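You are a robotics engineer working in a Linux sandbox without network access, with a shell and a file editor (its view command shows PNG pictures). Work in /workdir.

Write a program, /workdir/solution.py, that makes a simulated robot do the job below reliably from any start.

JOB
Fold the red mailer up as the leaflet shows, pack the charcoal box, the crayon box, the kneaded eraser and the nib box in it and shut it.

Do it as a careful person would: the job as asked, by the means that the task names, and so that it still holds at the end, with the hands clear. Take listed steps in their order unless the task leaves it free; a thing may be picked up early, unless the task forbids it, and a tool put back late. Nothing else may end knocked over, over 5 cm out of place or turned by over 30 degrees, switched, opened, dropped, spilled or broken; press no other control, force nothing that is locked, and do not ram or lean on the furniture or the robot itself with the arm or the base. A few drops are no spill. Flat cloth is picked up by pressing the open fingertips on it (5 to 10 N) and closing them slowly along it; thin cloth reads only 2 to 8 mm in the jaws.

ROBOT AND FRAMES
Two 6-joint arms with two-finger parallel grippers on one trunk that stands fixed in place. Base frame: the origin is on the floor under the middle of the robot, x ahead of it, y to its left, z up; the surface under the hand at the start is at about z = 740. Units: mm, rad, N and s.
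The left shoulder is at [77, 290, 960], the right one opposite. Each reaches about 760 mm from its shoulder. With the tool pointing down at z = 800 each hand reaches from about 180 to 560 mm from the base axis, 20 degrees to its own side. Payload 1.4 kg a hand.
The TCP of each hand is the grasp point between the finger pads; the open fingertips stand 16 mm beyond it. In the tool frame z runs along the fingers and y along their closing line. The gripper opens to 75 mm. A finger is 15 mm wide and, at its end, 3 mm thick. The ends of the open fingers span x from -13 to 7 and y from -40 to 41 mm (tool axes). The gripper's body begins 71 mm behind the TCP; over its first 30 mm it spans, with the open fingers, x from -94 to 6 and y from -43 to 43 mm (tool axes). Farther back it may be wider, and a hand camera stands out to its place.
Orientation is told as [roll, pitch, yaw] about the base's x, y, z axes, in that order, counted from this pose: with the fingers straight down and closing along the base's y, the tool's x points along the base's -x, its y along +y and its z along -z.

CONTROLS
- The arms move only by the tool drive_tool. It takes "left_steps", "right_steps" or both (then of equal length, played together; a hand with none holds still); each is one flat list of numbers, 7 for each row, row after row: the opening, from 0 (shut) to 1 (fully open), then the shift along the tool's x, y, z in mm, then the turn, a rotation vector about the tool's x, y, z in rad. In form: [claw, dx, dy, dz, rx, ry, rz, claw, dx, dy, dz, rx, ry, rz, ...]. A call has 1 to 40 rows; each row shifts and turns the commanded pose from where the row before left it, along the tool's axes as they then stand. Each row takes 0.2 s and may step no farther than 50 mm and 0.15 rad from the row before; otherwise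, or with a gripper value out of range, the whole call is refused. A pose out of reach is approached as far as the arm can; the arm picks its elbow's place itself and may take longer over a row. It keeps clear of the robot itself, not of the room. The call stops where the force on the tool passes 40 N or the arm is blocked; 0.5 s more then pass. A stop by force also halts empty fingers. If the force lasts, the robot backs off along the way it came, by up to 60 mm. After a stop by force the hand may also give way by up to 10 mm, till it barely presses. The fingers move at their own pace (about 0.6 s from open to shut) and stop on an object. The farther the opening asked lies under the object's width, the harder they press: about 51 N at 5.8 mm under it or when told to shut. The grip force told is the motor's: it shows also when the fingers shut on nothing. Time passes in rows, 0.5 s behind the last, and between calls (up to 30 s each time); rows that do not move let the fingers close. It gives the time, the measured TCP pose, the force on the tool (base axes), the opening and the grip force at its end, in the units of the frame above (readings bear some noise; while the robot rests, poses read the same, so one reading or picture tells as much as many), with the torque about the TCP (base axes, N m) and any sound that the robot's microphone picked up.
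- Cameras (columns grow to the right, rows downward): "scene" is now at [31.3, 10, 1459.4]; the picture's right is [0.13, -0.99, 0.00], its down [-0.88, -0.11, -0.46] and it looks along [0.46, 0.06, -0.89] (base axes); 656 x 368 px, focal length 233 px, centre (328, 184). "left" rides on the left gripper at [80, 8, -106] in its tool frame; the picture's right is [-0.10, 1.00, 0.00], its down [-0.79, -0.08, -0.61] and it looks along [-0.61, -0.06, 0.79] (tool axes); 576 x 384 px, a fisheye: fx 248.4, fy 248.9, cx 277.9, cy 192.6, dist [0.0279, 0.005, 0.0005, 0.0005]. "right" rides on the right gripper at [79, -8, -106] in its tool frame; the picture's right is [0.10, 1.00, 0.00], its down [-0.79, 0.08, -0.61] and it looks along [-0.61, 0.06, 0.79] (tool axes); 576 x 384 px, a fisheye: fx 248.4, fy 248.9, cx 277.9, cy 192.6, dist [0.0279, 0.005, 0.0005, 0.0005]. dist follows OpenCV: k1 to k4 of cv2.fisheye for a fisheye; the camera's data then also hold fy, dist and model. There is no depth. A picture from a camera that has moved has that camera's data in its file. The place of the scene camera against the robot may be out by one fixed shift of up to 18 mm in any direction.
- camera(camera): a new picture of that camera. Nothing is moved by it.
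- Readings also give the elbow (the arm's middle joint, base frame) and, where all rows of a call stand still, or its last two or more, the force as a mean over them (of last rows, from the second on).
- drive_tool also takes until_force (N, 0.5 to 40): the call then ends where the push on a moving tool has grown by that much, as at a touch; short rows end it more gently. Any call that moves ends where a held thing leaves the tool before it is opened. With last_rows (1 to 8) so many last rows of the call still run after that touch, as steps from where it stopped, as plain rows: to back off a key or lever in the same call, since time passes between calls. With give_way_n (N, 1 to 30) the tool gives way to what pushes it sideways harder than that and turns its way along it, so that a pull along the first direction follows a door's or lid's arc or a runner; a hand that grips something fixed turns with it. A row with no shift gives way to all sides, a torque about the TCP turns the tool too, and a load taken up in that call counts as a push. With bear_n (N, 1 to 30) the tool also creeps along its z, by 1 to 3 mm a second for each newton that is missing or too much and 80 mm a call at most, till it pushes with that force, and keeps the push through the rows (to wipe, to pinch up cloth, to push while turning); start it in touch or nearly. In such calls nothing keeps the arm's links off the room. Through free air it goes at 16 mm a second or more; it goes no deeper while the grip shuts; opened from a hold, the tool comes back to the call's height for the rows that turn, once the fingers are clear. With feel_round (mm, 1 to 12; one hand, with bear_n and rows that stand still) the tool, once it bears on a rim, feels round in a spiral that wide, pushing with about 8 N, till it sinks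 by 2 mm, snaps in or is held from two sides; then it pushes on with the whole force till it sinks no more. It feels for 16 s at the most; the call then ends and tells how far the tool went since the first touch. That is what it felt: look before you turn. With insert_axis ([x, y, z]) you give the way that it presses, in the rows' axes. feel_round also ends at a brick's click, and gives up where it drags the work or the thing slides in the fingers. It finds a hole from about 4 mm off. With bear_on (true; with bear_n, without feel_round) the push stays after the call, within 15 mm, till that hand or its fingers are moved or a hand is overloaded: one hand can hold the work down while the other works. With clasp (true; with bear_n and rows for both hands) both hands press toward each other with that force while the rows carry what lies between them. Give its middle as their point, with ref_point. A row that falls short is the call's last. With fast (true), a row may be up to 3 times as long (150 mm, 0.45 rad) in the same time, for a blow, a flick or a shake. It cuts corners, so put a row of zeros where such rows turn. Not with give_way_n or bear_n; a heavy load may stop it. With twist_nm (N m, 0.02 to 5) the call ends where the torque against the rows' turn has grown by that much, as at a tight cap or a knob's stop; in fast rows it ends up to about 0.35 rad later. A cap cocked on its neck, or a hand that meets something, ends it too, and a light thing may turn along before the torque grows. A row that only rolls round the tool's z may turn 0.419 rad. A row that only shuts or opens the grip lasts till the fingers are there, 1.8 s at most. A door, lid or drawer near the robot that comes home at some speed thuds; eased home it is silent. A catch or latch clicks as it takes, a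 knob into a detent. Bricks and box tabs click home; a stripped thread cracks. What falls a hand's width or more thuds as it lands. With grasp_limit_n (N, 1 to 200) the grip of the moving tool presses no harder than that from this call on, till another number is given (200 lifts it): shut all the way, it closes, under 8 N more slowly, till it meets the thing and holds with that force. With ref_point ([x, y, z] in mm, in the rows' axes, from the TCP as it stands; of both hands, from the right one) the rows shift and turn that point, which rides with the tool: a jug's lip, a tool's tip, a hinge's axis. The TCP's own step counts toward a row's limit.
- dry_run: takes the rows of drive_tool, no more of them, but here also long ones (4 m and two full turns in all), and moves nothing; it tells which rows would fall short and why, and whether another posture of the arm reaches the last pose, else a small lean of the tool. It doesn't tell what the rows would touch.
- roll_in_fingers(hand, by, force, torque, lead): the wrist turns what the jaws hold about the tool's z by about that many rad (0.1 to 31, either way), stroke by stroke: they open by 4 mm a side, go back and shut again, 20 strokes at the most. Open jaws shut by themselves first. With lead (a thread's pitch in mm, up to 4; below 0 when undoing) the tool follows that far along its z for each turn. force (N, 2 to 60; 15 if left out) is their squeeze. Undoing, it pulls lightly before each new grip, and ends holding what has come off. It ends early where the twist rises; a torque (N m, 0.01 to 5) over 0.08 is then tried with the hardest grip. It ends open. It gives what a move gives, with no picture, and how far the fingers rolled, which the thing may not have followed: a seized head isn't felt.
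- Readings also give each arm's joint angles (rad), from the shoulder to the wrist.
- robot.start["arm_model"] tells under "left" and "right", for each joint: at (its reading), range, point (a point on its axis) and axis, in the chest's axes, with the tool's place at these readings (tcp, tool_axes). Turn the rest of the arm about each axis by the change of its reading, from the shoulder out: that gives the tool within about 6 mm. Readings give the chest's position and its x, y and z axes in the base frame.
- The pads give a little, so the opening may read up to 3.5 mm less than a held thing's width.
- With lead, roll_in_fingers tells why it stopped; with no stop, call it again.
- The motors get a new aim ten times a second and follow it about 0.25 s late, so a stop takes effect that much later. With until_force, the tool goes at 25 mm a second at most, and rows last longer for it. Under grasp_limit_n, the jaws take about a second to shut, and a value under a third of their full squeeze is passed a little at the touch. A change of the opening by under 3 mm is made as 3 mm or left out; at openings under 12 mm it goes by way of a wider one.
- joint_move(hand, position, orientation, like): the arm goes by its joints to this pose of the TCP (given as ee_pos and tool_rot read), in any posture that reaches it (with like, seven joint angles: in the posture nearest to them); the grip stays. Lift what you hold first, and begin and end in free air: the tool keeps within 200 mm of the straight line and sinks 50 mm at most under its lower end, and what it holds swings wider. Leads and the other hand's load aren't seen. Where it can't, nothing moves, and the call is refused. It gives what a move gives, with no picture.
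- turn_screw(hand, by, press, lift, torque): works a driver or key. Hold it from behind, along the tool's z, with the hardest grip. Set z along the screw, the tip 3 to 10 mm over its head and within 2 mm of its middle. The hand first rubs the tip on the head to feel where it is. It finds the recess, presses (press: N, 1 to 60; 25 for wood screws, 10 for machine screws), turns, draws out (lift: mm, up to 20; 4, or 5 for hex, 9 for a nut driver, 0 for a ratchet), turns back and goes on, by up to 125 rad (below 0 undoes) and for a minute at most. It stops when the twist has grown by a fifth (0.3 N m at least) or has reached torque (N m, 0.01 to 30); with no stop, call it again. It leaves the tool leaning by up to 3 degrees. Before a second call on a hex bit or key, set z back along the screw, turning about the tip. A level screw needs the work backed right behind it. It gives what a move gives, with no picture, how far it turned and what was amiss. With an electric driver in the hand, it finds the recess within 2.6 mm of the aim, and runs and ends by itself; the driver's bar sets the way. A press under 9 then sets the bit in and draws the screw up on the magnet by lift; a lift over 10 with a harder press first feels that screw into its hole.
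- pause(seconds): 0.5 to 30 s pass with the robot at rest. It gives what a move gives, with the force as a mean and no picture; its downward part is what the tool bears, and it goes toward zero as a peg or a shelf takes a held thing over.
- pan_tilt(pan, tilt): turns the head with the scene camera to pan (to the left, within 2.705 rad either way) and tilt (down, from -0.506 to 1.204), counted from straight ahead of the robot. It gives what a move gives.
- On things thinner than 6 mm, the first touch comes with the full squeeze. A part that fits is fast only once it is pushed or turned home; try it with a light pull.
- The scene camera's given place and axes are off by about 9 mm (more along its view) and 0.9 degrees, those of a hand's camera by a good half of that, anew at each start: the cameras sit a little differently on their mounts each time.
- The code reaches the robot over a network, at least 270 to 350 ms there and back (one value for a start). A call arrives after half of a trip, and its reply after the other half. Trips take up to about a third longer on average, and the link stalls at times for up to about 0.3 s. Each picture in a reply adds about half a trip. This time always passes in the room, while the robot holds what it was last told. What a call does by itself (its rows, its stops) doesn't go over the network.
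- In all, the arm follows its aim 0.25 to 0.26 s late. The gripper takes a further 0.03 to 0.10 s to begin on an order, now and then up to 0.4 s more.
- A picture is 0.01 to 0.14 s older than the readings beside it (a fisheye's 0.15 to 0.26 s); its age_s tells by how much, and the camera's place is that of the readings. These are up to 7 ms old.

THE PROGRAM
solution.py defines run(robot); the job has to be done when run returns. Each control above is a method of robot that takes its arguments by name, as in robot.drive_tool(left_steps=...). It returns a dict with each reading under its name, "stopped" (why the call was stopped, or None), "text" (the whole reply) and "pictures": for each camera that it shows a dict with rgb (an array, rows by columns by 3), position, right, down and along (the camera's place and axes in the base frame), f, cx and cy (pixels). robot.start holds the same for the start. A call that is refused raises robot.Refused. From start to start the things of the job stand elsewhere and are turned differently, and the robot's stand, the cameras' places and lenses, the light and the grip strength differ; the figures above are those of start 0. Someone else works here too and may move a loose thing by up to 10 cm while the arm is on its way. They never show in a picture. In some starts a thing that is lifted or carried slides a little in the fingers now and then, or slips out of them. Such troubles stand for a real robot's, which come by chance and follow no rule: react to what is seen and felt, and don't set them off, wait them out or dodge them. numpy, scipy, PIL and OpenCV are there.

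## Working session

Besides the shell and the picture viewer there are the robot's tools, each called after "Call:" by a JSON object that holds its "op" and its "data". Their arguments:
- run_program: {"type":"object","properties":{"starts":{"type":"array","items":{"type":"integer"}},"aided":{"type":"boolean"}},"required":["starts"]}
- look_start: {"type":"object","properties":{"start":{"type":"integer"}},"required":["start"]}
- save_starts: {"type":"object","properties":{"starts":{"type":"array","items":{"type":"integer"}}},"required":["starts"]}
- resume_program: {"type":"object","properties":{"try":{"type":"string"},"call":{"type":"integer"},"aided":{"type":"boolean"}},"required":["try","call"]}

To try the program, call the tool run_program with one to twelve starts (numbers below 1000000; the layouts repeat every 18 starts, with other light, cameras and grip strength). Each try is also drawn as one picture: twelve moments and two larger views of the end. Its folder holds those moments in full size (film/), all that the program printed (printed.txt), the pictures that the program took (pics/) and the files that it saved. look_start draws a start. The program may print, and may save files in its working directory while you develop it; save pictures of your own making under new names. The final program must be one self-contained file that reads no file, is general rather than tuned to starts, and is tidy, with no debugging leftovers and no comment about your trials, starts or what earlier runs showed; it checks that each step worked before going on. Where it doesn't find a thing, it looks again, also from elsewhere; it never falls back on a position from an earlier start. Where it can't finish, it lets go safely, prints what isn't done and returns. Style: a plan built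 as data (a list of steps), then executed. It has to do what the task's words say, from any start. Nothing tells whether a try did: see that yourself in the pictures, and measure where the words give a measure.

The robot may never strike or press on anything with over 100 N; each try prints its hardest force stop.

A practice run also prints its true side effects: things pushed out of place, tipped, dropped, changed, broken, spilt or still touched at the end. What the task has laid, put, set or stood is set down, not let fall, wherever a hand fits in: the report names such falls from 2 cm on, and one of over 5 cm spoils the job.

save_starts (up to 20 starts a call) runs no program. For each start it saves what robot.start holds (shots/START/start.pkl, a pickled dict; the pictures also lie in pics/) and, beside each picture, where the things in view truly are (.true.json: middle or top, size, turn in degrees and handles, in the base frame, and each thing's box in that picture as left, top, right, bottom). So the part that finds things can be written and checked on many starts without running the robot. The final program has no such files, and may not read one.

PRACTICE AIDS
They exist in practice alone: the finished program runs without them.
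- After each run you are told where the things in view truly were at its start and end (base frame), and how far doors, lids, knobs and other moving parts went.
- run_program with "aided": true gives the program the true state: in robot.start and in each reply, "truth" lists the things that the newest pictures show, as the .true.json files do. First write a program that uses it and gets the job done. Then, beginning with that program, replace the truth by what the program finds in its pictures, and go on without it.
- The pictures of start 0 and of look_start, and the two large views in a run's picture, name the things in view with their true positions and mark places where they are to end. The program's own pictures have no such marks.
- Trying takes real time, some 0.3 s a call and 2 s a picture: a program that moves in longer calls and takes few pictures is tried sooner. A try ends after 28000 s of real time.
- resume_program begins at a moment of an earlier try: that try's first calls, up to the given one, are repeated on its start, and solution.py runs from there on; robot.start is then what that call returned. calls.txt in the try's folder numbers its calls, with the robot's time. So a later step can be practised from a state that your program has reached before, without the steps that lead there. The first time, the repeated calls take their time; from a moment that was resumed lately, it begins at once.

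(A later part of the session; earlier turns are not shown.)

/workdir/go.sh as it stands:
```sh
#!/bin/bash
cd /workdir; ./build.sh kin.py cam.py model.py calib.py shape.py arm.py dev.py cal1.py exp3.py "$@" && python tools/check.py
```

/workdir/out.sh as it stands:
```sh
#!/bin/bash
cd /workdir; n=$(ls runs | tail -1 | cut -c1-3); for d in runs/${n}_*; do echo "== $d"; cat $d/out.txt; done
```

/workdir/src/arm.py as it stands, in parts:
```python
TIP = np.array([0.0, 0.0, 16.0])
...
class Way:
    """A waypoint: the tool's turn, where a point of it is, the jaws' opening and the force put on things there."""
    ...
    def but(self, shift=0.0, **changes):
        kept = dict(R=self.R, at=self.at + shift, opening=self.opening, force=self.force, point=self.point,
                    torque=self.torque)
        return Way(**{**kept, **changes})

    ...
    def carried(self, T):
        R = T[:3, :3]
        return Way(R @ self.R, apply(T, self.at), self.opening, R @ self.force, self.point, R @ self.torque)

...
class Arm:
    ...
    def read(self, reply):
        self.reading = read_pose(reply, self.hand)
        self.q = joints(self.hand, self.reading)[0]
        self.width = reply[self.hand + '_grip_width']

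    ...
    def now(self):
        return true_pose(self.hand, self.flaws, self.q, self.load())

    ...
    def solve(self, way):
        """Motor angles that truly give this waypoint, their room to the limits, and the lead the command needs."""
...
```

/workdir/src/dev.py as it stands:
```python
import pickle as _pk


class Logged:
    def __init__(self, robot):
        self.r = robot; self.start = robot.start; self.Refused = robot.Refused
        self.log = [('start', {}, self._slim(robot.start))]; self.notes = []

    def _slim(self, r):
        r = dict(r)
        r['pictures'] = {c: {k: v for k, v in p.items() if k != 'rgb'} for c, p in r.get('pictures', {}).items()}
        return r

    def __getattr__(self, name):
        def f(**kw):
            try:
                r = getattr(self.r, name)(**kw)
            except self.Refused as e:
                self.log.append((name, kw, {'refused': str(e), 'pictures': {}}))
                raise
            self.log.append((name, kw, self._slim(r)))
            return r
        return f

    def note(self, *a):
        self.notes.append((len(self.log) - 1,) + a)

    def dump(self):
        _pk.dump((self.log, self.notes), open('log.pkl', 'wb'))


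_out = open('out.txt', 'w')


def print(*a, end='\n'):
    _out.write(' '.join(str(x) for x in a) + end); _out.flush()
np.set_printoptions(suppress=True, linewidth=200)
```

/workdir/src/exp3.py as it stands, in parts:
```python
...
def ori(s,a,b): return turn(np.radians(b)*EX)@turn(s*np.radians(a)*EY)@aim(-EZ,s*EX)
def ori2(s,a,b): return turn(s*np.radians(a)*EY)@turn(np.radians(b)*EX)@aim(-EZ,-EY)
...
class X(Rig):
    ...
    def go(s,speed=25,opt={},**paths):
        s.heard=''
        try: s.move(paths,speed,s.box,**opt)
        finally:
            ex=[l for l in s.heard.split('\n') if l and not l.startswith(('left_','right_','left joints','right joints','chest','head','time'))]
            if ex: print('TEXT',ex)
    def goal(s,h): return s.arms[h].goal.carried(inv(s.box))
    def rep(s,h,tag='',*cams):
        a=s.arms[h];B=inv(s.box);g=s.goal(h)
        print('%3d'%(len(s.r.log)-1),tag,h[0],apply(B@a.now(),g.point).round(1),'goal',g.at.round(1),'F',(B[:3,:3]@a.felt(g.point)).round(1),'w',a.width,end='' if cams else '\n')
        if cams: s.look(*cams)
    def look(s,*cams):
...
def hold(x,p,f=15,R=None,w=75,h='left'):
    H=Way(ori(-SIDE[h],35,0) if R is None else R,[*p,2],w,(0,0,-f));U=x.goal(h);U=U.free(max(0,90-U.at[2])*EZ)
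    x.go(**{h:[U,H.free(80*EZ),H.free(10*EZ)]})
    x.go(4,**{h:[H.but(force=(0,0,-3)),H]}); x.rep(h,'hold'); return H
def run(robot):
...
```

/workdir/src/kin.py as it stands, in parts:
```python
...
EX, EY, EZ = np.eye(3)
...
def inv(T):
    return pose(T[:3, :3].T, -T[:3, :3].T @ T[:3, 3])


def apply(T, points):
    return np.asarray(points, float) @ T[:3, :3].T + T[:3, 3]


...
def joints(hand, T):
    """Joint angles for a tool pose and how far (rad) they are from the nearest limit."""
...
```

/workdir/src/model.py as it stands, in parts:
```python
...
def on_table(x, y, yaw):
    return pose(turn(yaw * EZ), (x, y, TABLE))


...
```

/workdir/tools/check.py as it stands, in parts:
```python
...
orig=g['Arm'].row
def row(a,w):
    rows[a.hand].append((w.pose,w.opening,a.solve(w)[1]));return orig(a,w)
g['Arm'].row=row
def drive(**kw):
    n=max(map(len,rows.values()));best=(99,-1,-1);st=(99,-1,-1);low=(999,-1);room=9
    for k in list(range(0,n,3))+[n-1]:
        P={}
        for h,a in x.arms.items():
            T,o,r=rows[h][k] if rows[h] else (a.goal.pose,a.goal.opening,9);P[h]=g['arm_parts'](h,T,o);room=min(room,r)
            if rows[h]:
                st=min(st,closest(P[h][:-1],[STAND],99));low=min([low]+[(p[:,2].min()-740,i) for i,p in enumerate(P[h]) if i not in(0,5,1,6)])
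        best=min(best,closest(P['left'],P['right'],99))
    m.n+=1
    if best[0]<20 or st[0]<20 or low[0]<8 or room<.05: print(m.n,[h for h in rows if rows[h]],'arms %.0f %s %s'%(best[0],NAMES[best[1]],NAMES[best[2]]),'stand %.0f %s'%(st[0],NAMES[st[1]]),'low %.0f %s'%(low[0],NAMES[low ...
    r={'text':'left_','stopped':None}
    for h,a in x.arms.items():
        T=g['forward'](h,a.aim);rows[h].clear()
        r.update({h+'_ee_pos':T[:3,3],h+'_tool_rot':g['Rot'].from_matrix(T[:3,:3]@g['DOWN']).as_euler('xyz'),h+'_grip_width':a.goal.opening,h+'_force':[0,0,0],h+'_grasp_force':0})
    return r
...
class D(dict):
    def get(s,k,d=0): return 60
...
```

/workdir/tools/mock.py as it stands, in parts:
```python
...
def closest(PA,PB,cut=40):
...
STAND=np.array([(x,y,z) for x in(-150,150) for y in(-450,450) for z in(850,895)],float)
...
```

Call:
{"op": "run_program", "data": {"starts": [1], "aided": true}}

```text
start 1: the program ran to its end; ended at 80 s after 40 calls; force stops 0; side effects: kit box is still touched; picture: runs/018_start1/film.png
truly, at the start (base frame, mm): red mailer middle [377.0, 3.0, 741.0], turned -87.0 degrees; charcoal box middle [542.0, 316.0, 748.0], turned -117.0 degrees; red mailer inside top [381.0, 3.0, 743.0], turned -87.0 degrees; crayon box middle [357.0, -305.0, 748.0], turned -44.0 degrees; kneaded eraser middle [378.0, 283.0, 748.0], turned 107.0 degrees; nib box middle [585.0, -254.0, 748.0], turned 97.0 degrees; red mailer right front ear middle [306.0, -118.0, 741.0], turned to -0.0 degrees (shut 90.0, open 0.0); red mailer left front ear middle [295.0, 117.0, 741.0], turned to -0.0 degrees (shut 90.0, open 0.0); red mailer left wall top middle [370.0, 158.0, 741.0], turned to -0.0 degrees (shut 90.0,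 open 0.0); red mailer left inner wall middle [368.0, 187.0, 741.0], turned to 0.0 degrees (shut 90.0, open 0.0); red mailer left outer wall middle [371.0, 128.0, 741.0], turned to -0.0 degrees (shut 90.0, open 0.0); red mailer right outer wall middle [383.0, -122.0, 741.0], turned to -0.0 degrees (shut 90.0, open 0.0); red mailer right wall top middle [384.0, -152.0, 741.0], turned to -0.0 degrees (shut 90.0, open 0.0); red mailer right inner wall middle [386.0, -180.0, 741.0], turned to 0.0 degrees (shut 90.0, open 0.0); red mailer front wall middle [299.0, -1.0, 741.0], turned to 0.0 degrees (shut 90.0, open 0.0); red mailer left back ear middle [448.0, 124.0, 741.0], turned to 0.0 degrees (shut 90.0, open 0.0)
truly, at the end (base frame, mm): red mailer middle [376.0, 2.0, 741.0], turned -87.0 degrees; charcoal box middle [542.0, 316.0, 748.0], turned -117.0 degrees; red mailer inside top [380.0, 2.0, 743.0], turned -87.0 degrees; crayon box middle [357.0, -305.0, 748.0], turned -44.0 degrees; kneaded eraser middle [378.0, 283.0, 748.0], turned 107.0 degrees; nib box middle [585.0, -254.0, 748.0], turned 97.0 degrees; red mailer left outer wall middle [369.0, 127.0, 742.0], turned to 0.0 degrees (shut 90.0, open 0.0); red mailer left wall top middle [368.0, 157.0, 742.0], turned to -0.0 degrees (shut 90.0, open 0.0); red mailer left front ear middle [293.0, 115.0, 742.0], turned to 0.0 degrees (shut 90.0, open 0.0); red mailer left back ear middle [446.0, 123.0, 742.0], turned to 0.0 degrees (shut 90.0, open 0.0); red mailer front wall middle [298.0, -2.0, 742.0], turned to 0.0 degrees (shut 90.0, open 0.0); red mailer back wall middle [454.0, 6.0, 742.0], turned to 0.0 degrees (shut 90.0, open 0.0); red mailer left inner wall middle [366.0, 186.0, 742.0], turned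 to -0.0 degrees (shut 90.0, open 0.0); red mailer right inner wall middle [386.0, -182.0, 742.0], turned to 0.1 degrees (shut 90.0, open 0.0); red mailer right wall top middle [385.0, -153.0, 742.0], turned to -0.1 degrees (shut 90.0, open 0.0); red mailer right outer wall middle [383.0, -123.0, 742.0], turned to 0.0 degrees (shut 90.0, open 0.0)
truly, parts that move: red mailer right front ear turns from 90 (shut) to 0 (open) degrees: -0 at the start, -0 to -0 on the way, -0 at the end; red mailer left front ear turns from 90 (shut) to 0 (open) degrees: -0 at the start, -0 to -0 on the way, 0 at the end; red mailer left wall top turns from 90 (shut) to 0 (open) degrees: -0 at the start, -0 to -0 on the way, -0 at the end; red mailer left inner wall turns from 90 (shut) to 0 (open) degrees: 0 at the start, 0 to 0 on the way, -0 at the end; red mailer left outer wall turns from 90 (shut) to 0 (open) degrees: -0 at the start, -0 to -0 on the way, 0 at the end; red mailer right outer wall turns from 90 (shut) to 0 (open) degrees: -0 at the start, -0 to -0 on the way, 0 at the end; red mailer right wall top turns from 90 (shut) to 0 (open) degrees: -0 at the start, -0.1 to 0.1 on the way, -0.1 at the end; red mailer right inner wall turns from 90 (shut) to 0 (open) degrees: 0 at the start, 0 to 0.1 on the way, 0.1 at the end
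```

```bash
/workdir/out.sh
```

```text
== runs/018_start1
  3 hold l [-63.3  -3.2   3.7] goal [-60.  -0.   2.] F [  1.2   0.2 -26.3] w 74.7
  5 card r [110.2  -0.9   4.6] goal [110.    0.    2.5] F [-0.1 -0.2 -7.1] w 0.0
  6 1 r [112.7   0.5   4.5] goal [132.    0.    2.5] F [ 3.1  0.8 -4.9] w 0.0
  7 2 r [132.6   5.5   3.9] goal [154.   -0.    2.5] F [ 3.3  0.2 -5.5] w 0.0
  8 3 r [150.2   8.    4.1] goal [176.   -0.    2.5] F [ 4.1 -0.  -5.5] w 0.0
 11 card tilt r [113.1  -2.6   4.3] goal [110.    0.    2.5] F [-0.9  0.1 -7.1] w 0.0
 12 1 r [124.9  -0.1   4.6] goal [132.    0.    2.5] F [ 2.1 -0.  -4.8] w 0.0
 13 2 r [145.5   1.    4.6] goal [154.   -0.    2.5] F [ 2.5 -0.3 -4.9] w 0.0
 14 3 r [167.    1.2   3.9] goal [176.   -0.    2.5] F [ 2.9 -0.3 -4.3] w 0.0
 17 table r [191.5  87.    0.5] goal [190.  90.   0.] F [-0.2  0.  -6.2] w 0.0
 18 1 r [192.   87.5   0.3] goal [212.  90.   0.] F [ 3.   0.4 -4.3] w 0.0
 19 2 r [202.2  89.5   0.3] goal [234.  90.   0.] F [ 4.9  0.4 -5.4] w 0.0
 20 3 r [218.4  92.1   0.8] goal [256.  90.   0.] F [ 5.9  0.1 -4.9] w 0.0
 23 drag l [-62.4  -1.7   6.2] goal [-60.  -0.   2.] F [  1.7   0.5 -12.5] w 74.7  | box [ 0.  0. -0.] 0 {}
 25 1 l [-63.   -1.5   8.7] goal [-60.  20.   2.] F [  3.    2.5 -16.6] w 74.4  | box [ 0.  0. -0.] 0 {}
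 27 2 l [-63.5  -0.7  11.5] goal [-60.  40.   2.] F [  3.5   4.2 -19.3] w 74.0  | box [ 0.  0. -0.] 0 {}
 29 3 l [-63.5   0.2  14.6] goal [-60.  60.   2.] F [  3.4   5.5 -21. ] w 73.6  | box [ 0.  0. -0.] 0 {}
 31 1 l [-62.8  -0.9   8.9] goal [-60.  20.   2.] F [  2.8   2.5 -16. ] w 74.4  | box [ 0.  1. -0.] 0 {}
 33 -1 l [-61.9   0.7   9.2] goal [-60. -20.   2.] F [  3.1  -0.6 -14.4] w 74.7  | box [ 0.  1. -0.] 0 {}
 35 -2 l [-61.7  -3.7  12.1] goal [-60. -40.   2.] F [  2.8  -2.5 -12.5] w 74.4  | box [ 1. -1. -0.] 0 {}
 37 1 l [-66.6  -4.1   6.1] goal [-60.  -0.   2.] F [  3.8   1.4 -16.1] w 74.4  | box [ 1. -2. -0.] 0 {}
 39 2 l [-62.   -1.9   6.4] goal [-60.  -0.   2.] F [  2.5   1.2 -13.7] w 74.7  | box [ 1. -1. -0.] 0 {}
```

```bash
cd /workdir && cat > src/m1.py <<'EOF'
def tau(an,k): return k*min(an,an-.57*(an-8.5))
def front(x,tops=(60,90,120,150,165,178),f=15):
    u=-EY;hinge=np.array([22,-51.6,1.5]);L=52.1
    v=lambda an:u*np.cos(np.radians(an))+EZ*np.sin(np.radians(an))
    H=hold(x,(10,50),24)
    R=ori(1,20,9);w=40;pt=TIP+6*EX+w/2*EY*np.sign(R[:,1]@u)
    P=lambda p,F=(0,0,0):Way(R,p,w,F,pt)
    x.go(right=[P(hinge+u*(L+8)+60*EZ),P(hinge+u*(L+8)+8*EZ)]);x.go(3,right=[P(hinge+u*(L+8)-1.5*EZ,(0,0,-1))])
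    x.go(3,right=[P(hinge+u*L-1.5*EZ,-u*4-1.5*EZ),P(hinge+u*L-1.5*EZ,-u*f-1.5*EZ)],left=[H,H.but(force=H.force+.6*f*u)]);x.rep('right','at','right')
    for an in (8,16,26,38):
        x.go(2,right=[P(hinge+L*v(an)-v(an+90),-f*v(an*.7)+1.0*v(an+90))]); x.rep('right',an,'right')
        if x.ang.get('front',0)<4: break
    x.go(3,right=[P(hinge+L*v(40)),P(hinge+(L+12)*v(35))],left=[H]); x.rep('right','off','right')
    if x.ang.get('front',0)>8:
      x.box=x.true;H=hold(x,(-45,60),18)
      R=ori(1,30,25);w=0;pt=TIP+6*EX-2.5*EY*np.sign(R[:,1]@u)
      x.go(6,right=[P(hinge+(L+12)*v(4))])
      W=lambda an,k:P(hinge+L*v(an)-1.5*v(an+90)-12*v(max(an,70)),tau(an,k)/42*v(an+90))
      lo=20
      for top in tops:
        x.go(5,right=[W(an,4) for an in [*range(lo,top,10),top]]); x.rep('right',top,'right');lo=top
      x.go(5,right=[W(top,9)]); x.rep('right',top,'right')
      x.go(8,right=[W(an,0) for an in range(top,50,-15)]); x.rep('right','back','right')
    x.go(right=[P(hinge+u*(L+8)+60*EZ+60*EX)])
def main(x):
    x.go(right=[Way(ori2(1,0,0),[220,-60,100],0)])
    front(x)
    x.look('scene')
    x.go(right=[Way(ori2(1,0,0),[220,-60,100],0)])
    H=x.goal('left').but(force=(0,0,-10));x.go(3,left=[H]);x.rep('left','drag','left')
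    for k in (3,4,5,6,7): x.go(3,left=[H.but(3*EY,force=(0,k,-10))]);x.rep('left',k,'left')
EOF
./go.sh m1.py
```

```text
14 ['right'] arms 62 f-4 body stand 14 cyl low 31 f+2 room 0.45
15 ['right'] arms 79 f-4 body stand 18 cyl low 31 f+2 room 0.46
19 ['right'] arms 18 f-4 body stand 88 m4 low 38 f+2 room 0.75
20 ['right'] arms 18 f-4 body stand 85 m4 low 29 f+2 room 0.76
21 ['right'] arms 18 f-4 body stand 85 m4 low 29 f+2 room 0.76
22 ['right'] arms 18 f-4 body stand 56 body low 29 f+2 room 0.56
ok 30
```

Call:
{"op": "run_program", "data": {"starts": [1], "aided": true}}

```text
start 1: the program crashed; ended at 18 s after 6 calls; force stops 0; side effects: kit box is still touched; kit box front is still touched; kit box back is still touched; picture: runs/019_start1/film.png
truly, at the start (base frame, mm): red mailer middle [377.0, 3.0, 741.0], turned -87.0 degrees; charcoal box middle [542.0, 316.0, 748.0], turned -117.0 degrees; red mailer inside top [381.0, 3.0, 743.0], turned -87.0 degrees; crayon box middle [357.0, -305.0, 748.0], turned -44.0 degrees; kneaded eraser middle [378.0, 283.0, 748.0], turned 107.0 degrees; nib box middle [585.0, -254.0, 748.0], turned 97.0 degrees; red mailer right front ear middle [306.0, -118.0, 741.0], turned to -0.0 degrees (shut 90.0, open 0.0); red mailer left front ear middle [295.0, 117.0, 741.0], turned to -0.0 degrees (shut 90.0, open 0.0); red mailer left wall top middle [370.0, 158.0, 741.0], turned to -0.0 degrees (shut 90.0, open 0.0); red mailer left inner wall middle [368.0, 187.0, 741.0], turned to 0.0 degrees (shut 90.0, open 0.0); red mailer left outer wall middle [371.0, 128.0, 741.0], turned to -0.0 degrees (shut 90.0, open 0.0); red mailer right outer wall middle [383.0, -122.0, 741.0], turned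 to -0.0 degrees (shut 90.0, open 0.0); red mailer right wall top middle [384.0, -152.0, 741.0], turned to -0.0 degrees (shut 90.0, open 0.0); red mailer right inner wall middle [386.0, -180.0, 741.0], turned to 0.0 degrees (shut 90.0, open 0.0); red mailer front wall middle [299.0, -1.0, 741.0], turned to 0.0 degrees (shut 90.0, open 0.0); red mailer left back ear middle [448.0, 124.0, 741.0], turned to 0.0 degrees (shut 90.0, open 0.0)
truly, at the end (base frame, mm): red mailer middle [377.0, 3.0, 741.0], turned -87.0 degrees; red mailer inside top [381.0, 3.0, 743.0], turned -87.0 degrees; crayon box middle [357.0, -305.0, 748.0], turned -44.0 degrees; kneaded eraser middle [378.0, 283.0, 748.0], turned 107.0 degrees; nib box middle [585.0, -254.0, 748.0], turned 97.0 degrees; red mailer front wall middle [299.0, -1.0, 742.0], turned to 0.1 degrees (shut 90.0, open 0.0); red mailer back wall middle [455.0, 7.0, 741.0], turned to -0.0 degrees (shut 90.0, open 0.0); red mailer right front ear middle [306.0, -118.0, 742.0], turned to 0.0 degrees (shut 90.0, open 0.0); red mailer lid middle [531.0, 10.0, 741.0], turned to 0.0 degrees (shut 90.0, open 0.0); red mailer left back ear middle [448.0, 124.0, 742.0], turned to 0.0 degrees (shut 90.0, open 0.0); red mailer right back ear middle [459.0, -110.0, 742.0], turned to 0.0 degrees (shut 90.0, open 0.0); red mailer left outer wall middle [371.0, 128.0, 741.0], turned to 0.0 degrees (shut 90.0, open 0.0); red mailer right outer wall middle [383.0, -122.0, 741.0], turned to 0.0 degrees (shut 90.0, open 0.0); red mailer left front ear middle [295.0, 117.0, 742.0], turned to -0.0 degrees (shut 90.0, open 0.0); red mailer left lid wing middle [527.0, 116.0, 742.0], turned to 0.0 degrees (shut 90.0, open 0.0); red mailer right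 lid wing middle [537.0, -95.0, 742.0], turned to 0.0 degrees (shut 90.0, open 0.0)
truly, parts that move: red mailer right front ear turns from 90 (shut) to 0 (open) degrees: -0 at the start, -0 to -0 on the way, 0 at the end; red mailer left front ear turns from 90 (shut) to 0 (open) degrees: -0 at the start, -0 to -0 on the way, -0 at the end; red mailer left wall top turns from 90 (shut) to 0 (open) degrees: -0 at the start, -0 to -0 on the way, -0 at the end; red mailer left inner wall turns from 90 (shut) to 0 (open) degrees: 0 at the start, 0 to 0 on the way, 0 at the end; red mailer left outer wall turns from 90 (shut) to 0 (open) degrees: -0 at the start, -0 to -0 on the way, 0 at the end; red mailer right outer wall turns from 90 (shut) to 0 (open) degrees: -0 at the start, -0 to -0 on the way, 0 at the end; red mailer right wall top turns from 90 (shut) to 0 (open) degrees: -0 at the start, -0 to -0 on the way, -0 at the end; red mailer right inner wall turns from 90 (shut) to 0 (open) degrees: 0 at the start, 0 to 0 on the way, -0 at the end
Traceback (most recent call last):
  File "solution.py", line 586, in run
    try: main(X(robot))
         ~~~~^^^^^^^^^^
  File "solution.py", line 614, in main
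    front(x)
    ~~~~~^^^
  File "solution.py", line 596, in front
    x.go(3,right=[P(hinge+u*L-1.5*EZ,-u*4-1.5*EZ),P(hinge+u*L-1.5*EZ,-u*f-1.5*EZ)],left=[H,H.but(force=H.force+.6*f*u)]);x.rep('right','at','right')
    ~~~~^^^^^^^^^^^^^^^^^^^^^^^^^^^^^^^^^^^^^^^^^^^^^^^^^^^^^^^^^^^^^^^^^^^^^^^^^^^^^^^^^^^^^^^^^^^^^^^^^^^^^^^^^^^^^^^^
  File "solution.py", line 562, in go
    try: s.move(paths,speed,s.box,**opt)
         ~~~~~~^^^^^^^^^^^^^^^^^^^^^^^^^
  File "solution.py", line 508, in move
    raise Trouble('a move was cut short: %s' % (reply['stopped'] or 'out of reach'))
<run_path>.Trouble: a move was cut short: out of reach
```

```bash
/workdir/out.sh
```

```text
== runs/019_start1
  3 hold l [ 7.7 47.7  4. ] goal [10. 50.  2.] F [  0.6   0.2 -25.5] w 74.7
TEXT ['left hand out of reach, approached as far as the arm can: row 7 (row 7: the arm would meet the other arm; short by 9.0 mm and 0.035 rad)']
```

```bash
cd /workdir && python - <<'EOF'
s=open('tools/check.py').read()
s=s.replace("rows[a.hand].append((w.pose,w.opening,a.solve(w)[1]));return orig(a,w)","r=orig(a,w);rows[a.hand].append((w.pose,w.opening,min(a.solve(w)[1],g['joints'](a.hand,a.command)[1]),a.command));return r")
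s=s.replace("        P={}\n","        P={};C={}\n").replace("T,o,r=rows[h][k] if rows[h] else (a.goal.pose,a.goal.opening,9);","T,o,r,c=rows[h][k] if rows[h] else (a.goal.pose,a.goal.opening,9,a.command);C[h]=g['arm_parts'](h,c,o);")
s=s.replace("closest(P[h][:-1],[STAND],99))","closest(P[h][:-1],[STAND],99),closest(C[h][:-1],[STAND],99))").replace("closest(P['left'],P['right'],99))","closest(P['left'],P['right'],99),closest(C['left'],C['right'],99))")
open('tools/check.py','w').write(s)
EOF
python tools/check.py; cat > /tmp/r.py <<'EOF'
import sys;sys.path.insert(0,'/workdir/tools')
from view import *
use(globals(),'kin','cam','model','calib','shape','arm','exp3')
for X_ in (340,400,475):
  B=on_table(X_,0,-np.pi/2)
  for xx in (30,70):
    for a in (20,35,45):
        print(X_,xx,a,[(b,round(joints('right',Way(ori(1,a,b),[xx,-48,2],56,point=TIP+28*EY*np.sign(ori(1,a,b)[1,1])).carried(B).pose)[1],2).item()) for b in (5,-15,-25,-35,-45,-55)])
EOF
python /tmp/r.py
```

```text
6 ['left', 'right'] arms 0 m4 body stand 77 body low 30 f-2 room 0.62
7 ['right'] arms 0 m4 block stand 83 body low 36 f+2 room 0.89
8 ['right'] arms 0 m4 body stand 84 body low 44 f+2 room 0.90
9 ['right'] arms 0 m4 body stand 86 body low 51 f+2 room 0.91
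10 ['right'] arms 0 m4 body stand 89 body low 60 f+2 room 0.93
11 ['left', 'right'] arms 0 m4 body stand 83 body low 30 f-2 room 0.62
12 ['left'] arms 19 f-3 f-0 stand 99 upper low 40 f-2 room 0.55
14 ['right'] arms 62 f-4 body stand 14 cyl low 31 f+2 room 0.44
15 ['right'] arms 55 f-3 f-0 stand 18 cyl low 31 f+2 room 0.46
19 ['right'] arms 18 f-4 body stand 88 m4 low 38 f+2 room 0.75
20 ['right'] arms 18 f-4 body stand 84 m4 low 29 f+2 room 0.75
21 ['right'] arms 18 f-4 body stand 68 m4 low 29 f+2 room 0.70
22 ['right'] arms 18 f-4 body stand 56 body low 29 f+2 room 0.56
ok 30
340 30 20 [(5, 0.77), (-15, 0.88), (-25, 0.71), (-35, 0.53), (-45, 0.3), (-55, -0.0)]
340 30 35 [(5, 0.55), (-15, 0.84), (-25, 0.8), (-35, 0.7), (-45, 0.56), (-55, 0.29)]
340 30 45 [(5, 0.43), (-15, 0.7), (-25, 0.67), (-35, 0.58), (-45, 0.5), (-55, 0.43)]
340 70 20 [(5, 0.64), (-15, 0.95), (-25, 0.81), (-35, 0.57), (-45, 0.31), (-55, 0.03)]
340 70 35 [(5, 0.44), (-15, 0.76), (-25, 0.8), (-35, 0.72), (-45, 0.53), (-55, 0.24)]
340 70 45 [(5, 0.34), (-15, 0.64), (-25, 0.66), (-35, 0.59), (-45, 0.53), (-55, 0.4)]
400 30 20 [(5, 0.96), (-15, 0.64), (-25, 0.45), (-35, 0.27), (-45, -0.01), (-55, -0.48)]
400 30 35 [(5, 0.76), (-15, 0.85), (-25, 0.66), (-35, 0.46), (-45, 0.27), (-55, -0.05)]
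400 30 45 [(5, 0.65), (-15, 0.75), (-25, 0.66), (-35, 0.58), (-45, 0.41), (-55, 0.19)]
400 70 20 [(5, 0.84), (-15, 0.74), (-25, 0.55), (-35, 0.35), (-45, 0.04), (-55, -0.37)]
400 70 35 [(5, 0.66), (-15, 0.88), (-25, 0.72), (-35, 0.52), (-45, 0.27), (-55, -0.06)]
400 70 45 [(5, 0.58), (-15, 0.72), (-25, 0.66), (-35, 0.6), (-45, 0.43), (-55, 0.11)]
475 30 20 [(5, 0.7), (-15, 0.32), (-25, 0.12), (-35, -0.22), (-45, -0.37), (-55, -0.53)]
475 30 35 [(5, 0.88), (-15, 0.5), (-25, 0.3), (-35, 0.1), (-45, -0.27), (-55, -0.44)]
475 30 45 [(5, 0.89), (-15, 0.61), (-25, 0.42), (-35, 0.22), (-45, 0.03), (-55, -0.37)]
475 70 20 [(5, 0.81), (-15, 0.4), (-25, 0.2), (-35, -0.07), (-45, -0.41), (-55, -0.56)]
475 70 35 [(5, 0.96), (-15, 0.56), (-25, 0.35), (-35, 0.15), (-45, -0.34), (-55, -0.5)]
475 70 45 [(5, 0.85), (-15, 0.65), (-25, 0.45), (-35, 0.25), (-45, 0.01), (-55, -0.45)]
```

```bash
cd /workdir && python - <<'EOF'
s=open('src/m1.py').read()
i=s.index("    H=hold(x,(10,50),24)");j=s.index("    if x.ang.get('front',0)>8")
s=s[:i]+'''    P=lambda p,F=(0,0,0):Way(R,p,w,F,pt)
    a=x.arms['right'];sg=np.sign(ori(1,30,0)[1,1]);tipA=lambda w:TIP+6*EX+sg*w/2*EY
    A=hinge+[20,6,1]
    Q=lambda b,w,F=0,dz=0,m=0:Way(ori(1,30,b),A+dz*EZ,w,-F*EZ,tipA(max(w,57)),m*EX)
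    x.go(right=[Q(3,68,0,70),Q(3,68,0,10)]);x.go(3,right=[Q(3,68,3),Q(3,68,27,m=200)])
    def rep2(t): print('rear',apply(inv(x.box)@a.now(),tipA(-a.width)).round(1),x.r.log[-1][2]['right_grasp_force'],end='');x.rep('right',t,'right')
    rep2('down')
    x.go(3,opt=dict(grasp_limit_n=f),right=[Q(3,40,27,m=200)]*4);rep2('shut')
    for b in (-7,-15,-25,-36):
        x.go(3,right=[Q(b,40,27,m=-120)]);rep2(b)
    x.go(4,right=[Q(-36,70,20),Q(-36,70,2),Q(-36,70,0,10),Q(0,70,0,60)]);rep2('off')
    x.go(right=[Way(ori(1,30,25),hinge+u*(L+12)+50*EZ+20*EX,0)])
'''+s[j:]
s=s.replace("hold(x,(-45,60),18)","hold(x,(-55,65),18)")
open('src/m1.py','w').write(s)
EOF
./go.sh m1.py
```

```text
Traceback (most recent call last):
  File "/workdir/tools/check.py", line 30, in <module>
    g['main'](x);print('ok',m.n)
    ~~~~~~~~~^^^
  File "/workdir/solution.py", line 617, in main
    front(x)
    ~~~~~^^^
  File "/workdir/solution.py", line 598, in front
    rep2('down')
    ~~~~^^^^^^^^
  File "/workdir/solution.py", line 597, in rep2
    def rep2(t): print('rear',apply(inv(x.box)@a.now(),tipA(-a.width)).round(1),x.r.log[-1][2]['right_grasp_force'],end='');x.rep('right',t,'right')
                                                                                ~~~~~~~~~~~^^^
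TypeError: 'int' object is not subscriptable
```

Call:
{"op": "run_program", "data": {"starts": [1], "aided": true}}

```text
start 1: the program crashed; ended at 22 s after 13 calls; force stops 1, the hardest at 40 N; side effects: kit box front is still touched; picture: runs/020_start1/film.png
truly, at the start (base frame, mm): red mailer middle [377.0, 3.0, 741.0], turned -87.0 degrees; charcoal box middle [542.0, 316.0, 748.0], turned -117.0 degrees; red mailer inside top [381.0, 3.0, 743.0], turned -87.0 degrees; crayon box middle [357.0, -305.0, 748.0], turned -44.0 degrees; kneaded eraser middle [378.0, 283.0, 748.0], turned 107.0 degrees; nib box middle [585.0, -254.0, 748.0], turned 97.0 degrees; red mailer right front ear middle [306.0, -118.0, 741.0], turned to -0.0 degrees (shut 90.0, open 0.0); red mailer left front ear middle [295.0, 117.0, 741.0], turned to -0.0 degrees (shut 90.0, open 0.0); red mailer left wall top middle [370.0, 158.0, 741.0], turned to -0.0 degrees (shut 90.0, open 0.0); red mailer left inner wall middle [368.0, 187.0, 741.0], turned to 0.0 degrees (shut 90.0, open 0.0); red mailer left outer wall middle [371.0, 128.0, 741.0], turned to -0.0 degrees (shut 90.0, open 0.0); red mailer right outer wall middle [383.0, -122.0, 741.0], turned to -0.0 degrees (shut 90.0, open 0.0); red mailer right wall top middle [384.0, -152.0, 741.0], turned to -0.0 degrees (shut 90.0, open 0.0); red mailer right inner wall middle [386.0, -180.0, 741.0], turned to 0.0 degrees (shut 90.0, open 0.0); red mailer front wall middle [299.0, -1.0, 741.0], turned to 0.0 degrees (shut 90.0, open 0.0); red mailer left back ear middle [448.0, 124.0, 741.0], turned to 0.0 degrees (shut 90.0, open 0.0)
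truly, at the end (base frame, mm): red mailer middle [376.0, 3.0, 742.0], turned -87.0 degrees; charcoal box middle [542.0, 316.0, 748.0], turned -117.0 degrees; red mailer inside top [380.0, 3.0, 743.0], turned -87.0 degrees; crayon box middle [357.0, -305.0, 748.0], turned -44.0 degrees; kneaded eraser middle [378.0, 283.0, 748.0], turned 107.0 degrees; nib box middle [585.0, -254.0, 748.0], turned 97.0 degrees; red mailer front wall middle [299.0, 0.0, 747.0], turned to 11.2 degrees (shut 90.0, open 0.0); red mailer right front ear middle [305.0, -117.0, 746.0], turned to 0.0 degrees (shut 90.0, open 0.0); red mailer right outer wall middle [382.0, -122.0, 742.0], turned to 0.0 degrees (shut 90.0, open 0.0); red mailer right wall top middle [383.0, -152.0, 742.0], turned to -0.0 degrees (shut 90.0, open 0.0); red mailer right inner wall middle [384.0, -181.0, 742.0], turned to -0.0 degrees (shut 90.0, open 0.0); red mailer back wall middle [454.0, 7.0, 742.0], turned to -0.0 degrees (shut 90.0, open 0.0); red mailer right back ear middle [458.0, -110.0, 742.0], turned to 0.0 degrees (shut 90.0, open 0.0); red mailer left front ear middle [295.0, 117.0, 746.0], turned to 0.0 degrees (shut 90.0, open 0.0); red mailer left outer wall middle [370.0, 128.0, 742.0], turned to 0.0 degrees (shut 90.0, open 0.0); red mailer left wall top middle [369.0, 158.0, 742.0], turned to 0.0 degrees (shut 90.0, open 0.0)
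truly, parts that move: red mailer right front ear turns from 90 (shut) to 0 (open) degrees: -0 at the start, -0 to -0 on the way, 0 at the end; red mailer left front ear turns from 90 (shut) to 0 (open) degrees: -0 at the start, -0 to -0 on the way, 0 at the end; red mailer left wall top turns from 90 (shut) to 0 (open) degrees: -0 at the start, -0 to -0 on the way, 0 at the end; red mailer left inner wall turns from 90 (shut) to 0 (open) degrees: 0 at the start, 0 to 0 on the way, 0 at the end; red mailer left outer wall turns from 90 (shut) to 0 (open) degrees: -0 at the start, -0 to -0 on the way, 0 at the end; red mailer right outer wall turns from 90 (shut) to 0 (open) degrees: -0 at the start, -0 to -0 on the way, 0 at the end; red mailer right wall top turns from 90 (shut) to 0 (open) degrees: -0 at the start, -0 to -0 on the way, -0 at the end; red mailer right inner wall turns from 90 (shut) to 0 (open) degrees: 0 at the start, 0 to 0 on the way, -0 at the end
Traceback (most recent call last):
  File "solution.py", line 586, in run
    try: main(X(robot))
         ~~~~^^^^^^^^^^
  File "solution.py", line 617, in main
    front(x)
    ~~~~~^^^
  File "solution.py", line 601, in front
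    x.go(3,right=[Q(b,40,27,m=-120)]);rep2(b)
    ~~~~^^^^^^^^^^^^^^^^^^^^^^^^^^^^^
  File "solution.py", line 562, in go
    try: s.move(paths,speed,s.box,**opt)
         ~~~~~~^^^^^^^^^^^^^^^^^^^^^^^^^
  File "solution.py", line 508, in move
    raise Trouble('a move was cut short: %s' % (reply['stopped'] or 'out of reach'))
<run_path>.Trouble: a move was cut short: stopped in row 4 (right hand): the force on the tool passed its limit at 40 N (the readings are from after the stop); the commanded pose is now the measured one
```

```bash
/workdir/out.sh
```

```text
== runs/020_start1
rear [  50.7 -118.7   -0.5] 0.1  3 down r [ 50.7 -50.9   1.8] goal [ 42.  -45.6   2.5] F [ -1.    1.4 -31.2] w 67.7  | box [ 0.  0. -0.] 0 {}
rear [  49.4 -104.9   -0.4] 11.4  5 shut r [ 49.4 -50.3   1.5] goal [ 42.  -45.6   2.5] F [ -0.9   1.3 -30.1] w 52.2  | box [-0. -1. -0.] 0 {}
rear [  48.  -104.7    8.8] 10.4  7 -7 r [ 48.1 -50.6   1.5] goal [ 42.  -45.6   2.5] F [ -0.3  -0.8 -27.6] w 52.2  | box [-0. -1. -0.] 0 {'front': 9.9}
rear [  45.5 -101.1   17.6] 14.1  9 -15 r [ 45.6 -49.    2.9] goal [ 42.  -45.6   2.5] F [ -0.2  -0.7 -27.6] w 51.4  | box [-0. -1. -0.] 0 {'front': 18.5}
rear [ 44.4 -98.1  28.4] 10.9 11 -25 r [ 44.5 -49.4   4.9] goal [ 42.  -45.6   2.5] F [ -0.1  -0.9 -27.9] w 51.1  | box [-0. -1. -0.] 0 {'front': 28.7}
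TEXT ['stops so far: 1, the hardest at 40 N', 'stopped in row 4 (right hand): the force on the tool passed its limit at 40 N (the readings are from after the stop); the commanded pose is now the measured one']
```

```bash
cd /workdir && sed -i 's/\[H.but(force=(0,0,-3)),H\]/[H.free(-4*EZ),H]/' src/exp3.py && sed -i 's/Q(3,68,3),/Q(3,68,0,-4),/; s/,27,m=/,20,m=/g; s/Q(-36,70,20)/Q(-36,70,15)/; s/f=15):/f=14):/' src/m1.py && sed -i "s/    return r\nm.drive/XX/; s/^    return r$/    m.log.append((0,0,r));return r/" tools/check.py && ./go.sh m1.py
```

```text
13 ['right'] arms 99 upper upper stand 14 cyl low 31 f+2 room 0.40
14 ['right'] arms 63 f-3 f-0 stand 18 cyl low 31 f+2 room 0.46
ok 29
```

Call:
{"op": "run_program", "data": {"starts": [1], "aided": true}}

```text
start 1: the program crashed; ended at 57 s after 31 calls; force stops 1, the hardest at 42 N; side effects: none; picture: runs/021_start1/film.png
truly, at the start (base frame, mm): red mailer middle [377.0, 3.0, 741.0], turned -87.0 degrees; charcoal box middle [542.0, 316.0, 748.0], turned -117.0 degrees; red mailer inside top [381.0, 3.0, 743.0], turned -87.0 degrees; crayon box middle [357.0, -305.0, 748.0], turned -44.0 degrees; kneaded eraser middle [378.0, 283.0, 748.0], turned 107.0 degrees; nib box middle [585.0, -254.0, 748.0], turned 97.0 degrees; red mailer right front ear middle [306.0, -118.0, 741.0], turned to -0.0 degrees (shut 90.0, open 0.0); red mailer left front ear middle [295.0, 117.0, 741.0], turned to -0.0 degrees (shut 90.0, open 0.0); red mailer left wall top middle [370.0, 158.0, 741.0], turned to -0.0 degrees (shut 90.0, open 0.0); red mailer left inner wall middle [368.0, 187.0, 741.0], turned to 0.0 degrees (shut 90.0, open 0.0); red mailer left outer wall middle [371.0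, 128.0, 741.0], turned to -0.0 degrees (shut 90.0, open 0.0); red mailer right outer wall middle [383.0, -122.0, 741.0], turned to -0.0 degrees (shut 90.0, open 0.0); red mailer right wall top middle [384.0, -152.0, 741.0], turned to -0.0 degrees (shut 90.0, open 0.0); red mailer right inner wall middle [386.0, -180.0, 741.0], turned to 0.0 degrees (shut 90.0, open 0.0); red mailer front wall middle [299.0, -1.0, 741.0], turned to 0.0 degrees (shut 90.0, open 0.0); red mailer left back ear middle [448.0, 124.0, 741.0], turned to 0.0 degrees (shut 90.0, open 0.0)
truly, at the end (base frame, mm): red mailer middle [426.0, 10.0, 742.0], turned -65.0 degrees; charcoal box middle [542.0, 316.0, 748.0], turned -117.0 degrees; red mailer inside top [430.0, 11.0, 743.0], turned -65.0 degrees; crayon box middle [357.0, -305.0, 748.0], turned -44.0 degrees; kneaded eraser middle [378.0, 283.0, 748.0], turned 107.0 degrees; nib box middle [585.0, -254.0, 748.0], turned 97.0 degrees; red mailer front wall middle [356.0, -23.0, 747.0], turned to 12.7 degrees (shut 90.0, open 0.0); red mailer back wall middle [497.0, 43.0, 742.0], turned to 0.0 degrees (shut 90.0, open 0.0); red mailer left back ear middle [446.0, 148.0, 742.0], turned to 0.1 degrees (shut 90.0, open 0.0); red mailer left outer wall middle [373.0, 123.0, 742.0], turned to 0.1 degrees (shut 90.0, open 0.0); red mailer left wall top middle [361.0, 150.0, 742.0], turned to -0.0 degrees (shut 90.0, open 0.0); red mailer left lid wing middle [522.0, 171.0, 742.0], turned to 0.1 degrees (shut 90.0, open 0.0); red mailer right front ear middle [407.0, -129.0, 747.0], turned to 0.0 degrees (shut 90.0, open 0.0); red mailer lid middle [566.0, 75.0, 742.0], turned to -0.0 degrees (shut 90.0, open 0.0); red mailer left front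 ear middle [308.0, 84.0, 747.0], turned to 0.0 degrees (shut 90.0, open 0.0); red mailer left inner wall middle [348.0, 176.0, 742.0], turned to 0.0 degrees (shut 90.0, open 0.0)
truly, parts that move: red mailer right front ear turns from 90 (shut) to 0 (open) degrees: -0 at the start, -0 to -0 on the way, 0 at the end; red mailer left front ear turns from 90 (shut) to 0 (open) degrees: -0 at the start, -0 to -0 on the way, 0 at the end; red mailer left wall top turns from 90 (shut) to 0 (open) degrees: -0 at the start, -0 to -0 on the way, -0 at the end; red mailer left inner wall turns from 90 (shut) to 0 (open) degrees: 0 at the start, 0 to 0 on the way, 0 at the end; red mailer left outer wall turns from 90 (shut) to 0 (open) degrees: -0 at the start, -0 to 0.1 on the way, 0.1 at the end; red mailer right outer wall turns from 90 (shut) to 0 (open) degrees: -0 at the start, -0 to -0 on the way, 0 at the end; red mailer right wall top turns from 90 (shut) to 0 (open) degrees: -0 at the start, -0 to -0 on the way, -0 at the end; red mailer right inner wall turns from 90 (shut) to 0 (open) degrees: 0 at the start, 0 to 0 on the way, -0 at the end
Traceback (most recent call last):
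  File "solution.py", line 586, in run
    try: main(X(robot))
         ~~~~^^^^^^^^^^
  File "solution.py", line 617, in main
    front(x)
    ~~~~~^^^
  File "solution.py", line 611, in front
    x.go(5,right=[W(an,4) for an in [*range(lo,top,10),top]]); x.rep('right',top,'right');lo=top
    ~~~~^^^^^^^^^^^^^^^^^^^^^^^^^^^^^^^^^^^^^^^^^^^^^^^^^^^^^
  File "solution.py", line 562, in go
    try: s.move(paths,speed,s.box,**opt)
         ~~~~~~^^^^^^^^^^^^^^^^^^^^^^^^^
  File "solution.py", line 508, in move
    raise Trouble('a move was cut short: %s' % (reply['stopped'] or 'out of reach'))
<run_path>.Trouble: a move was cut short: stopped in row 3 (right hand): the force on the tool passed its limit at 42 N (the readings are from after the stop); the commanded pose is now the measured one
```

```bash
/workdir/out.sh
```

```text
== runs/021_start1
rear [  46.  -113.4    1.7] 0.1  3 down r [ 47.4 -45.9   4.7] goal [ 42.  -45.6   2.5] F [ -1.2   1.7 -23.7] w 67.3  | box [ 0.  0. -0.] 0 {}
rear [  44.5 -103.8    3. ] 15.3  5 shut r [ 44.9 -47.8   5.4] goal [ 42.  -45.6   2.5] F [ -1.1   1.8 -23.8] w 55.1  | box [-0. -2. -0.] 0 {}
rear [  44.3 -102.8   12.3] 13.9  7 -7 r [ 44.7 -47.3   4.7] goal [ 42.  -45.6   2.5] F [ -0.8  -0.2 -22.1] w 55.1  | box [-0. -2. -0.] 0 {'front': 11.2}
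rear [  44.7 -102.9   19.2] 11.2  9 -15 r [ 45.2 -49.1   4.2] goal [ 42.  -45.6   2.5] F [ -0.5  -0.7 -21.8] w 54.8  | box [-0. -2. -0.] 0 {'front': 19.5}
rear [ 44.1 -99.9  27.6] 15.6 11 -25 r [ 44.5 -52.5   3.6] goal [ 42.  -45.6   2.5] F [ -0.   -0.3 -20.4] w 49.2  | box [-0. -2. -0.] 0 {'front': 29.0}
rear [ 43.5 -94.8  35.8] 14.5 13 -36 r [ 43.9 -52.8   3.7] goal [ 42.  -45.6   2.5] F [  0.3  -0.2 -19.5] w 48.8  | box [-0. -2. -0.] 0 {'front': 39.3}
rear [  42.3 -115.5   61.5] 0.1 15 off r [ 42.3 -45.6  61.2] goal [ 42.  -45.6  62.5] F [ 0.1  0.1 -0.1] w 69.9  | box [-0. -2. -0.] 0 {'front': 13.7}
 19 hold l [-54.6  66.8   6.7] goal [-55.  65.   2.] F [  0.8   0.3 -19.7] w 75.1
 21 60 r [ 21.7 -92.2  25.7] goal [ 22.  -74.8  34.6] F [0.7 5.2 1.8] w 0.0  | box [ 1.  3. -0.] 0 {'front': 35.4}
 23 90 r [ 35.2 -71.1  26.1] goal [ 22.  -53.1  41.6] F [-0.3  5.3  2. ] w 0.0  | box [ 4. 21.  9.] 0 {}
 25 120 r [ 46.  -58.   13.6] goal [ 22.  -32.8  37. ] F [-1.4  6.2 -0.6] w 0.0  | box [ 2. 36. 17.] 0 {'front': 19.8}
 27 150 r [ 48.5 -55.8   1.4] goal [ 22.  -17.6  22.8] F [ -3.5   9.7 -14. ] w 0.0  | box [ 0. 39. 19.] 0 {'front': 6.1}
 29 165 r [ 48.1 -54.7   3.2] goal [ 22.  -13.3  13.3] F [ -6.8  13.4 -29.4] w 0.0  | box [ 0. 39. 19.] 0 {}
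TEXT ['stops so far: 1, the hardest at 42 N', 'stopped in row 3 (right hand): the force on the tool passed its limit at 42 N (the readings are from after the stop); the commanded pose is now the measured one']
```

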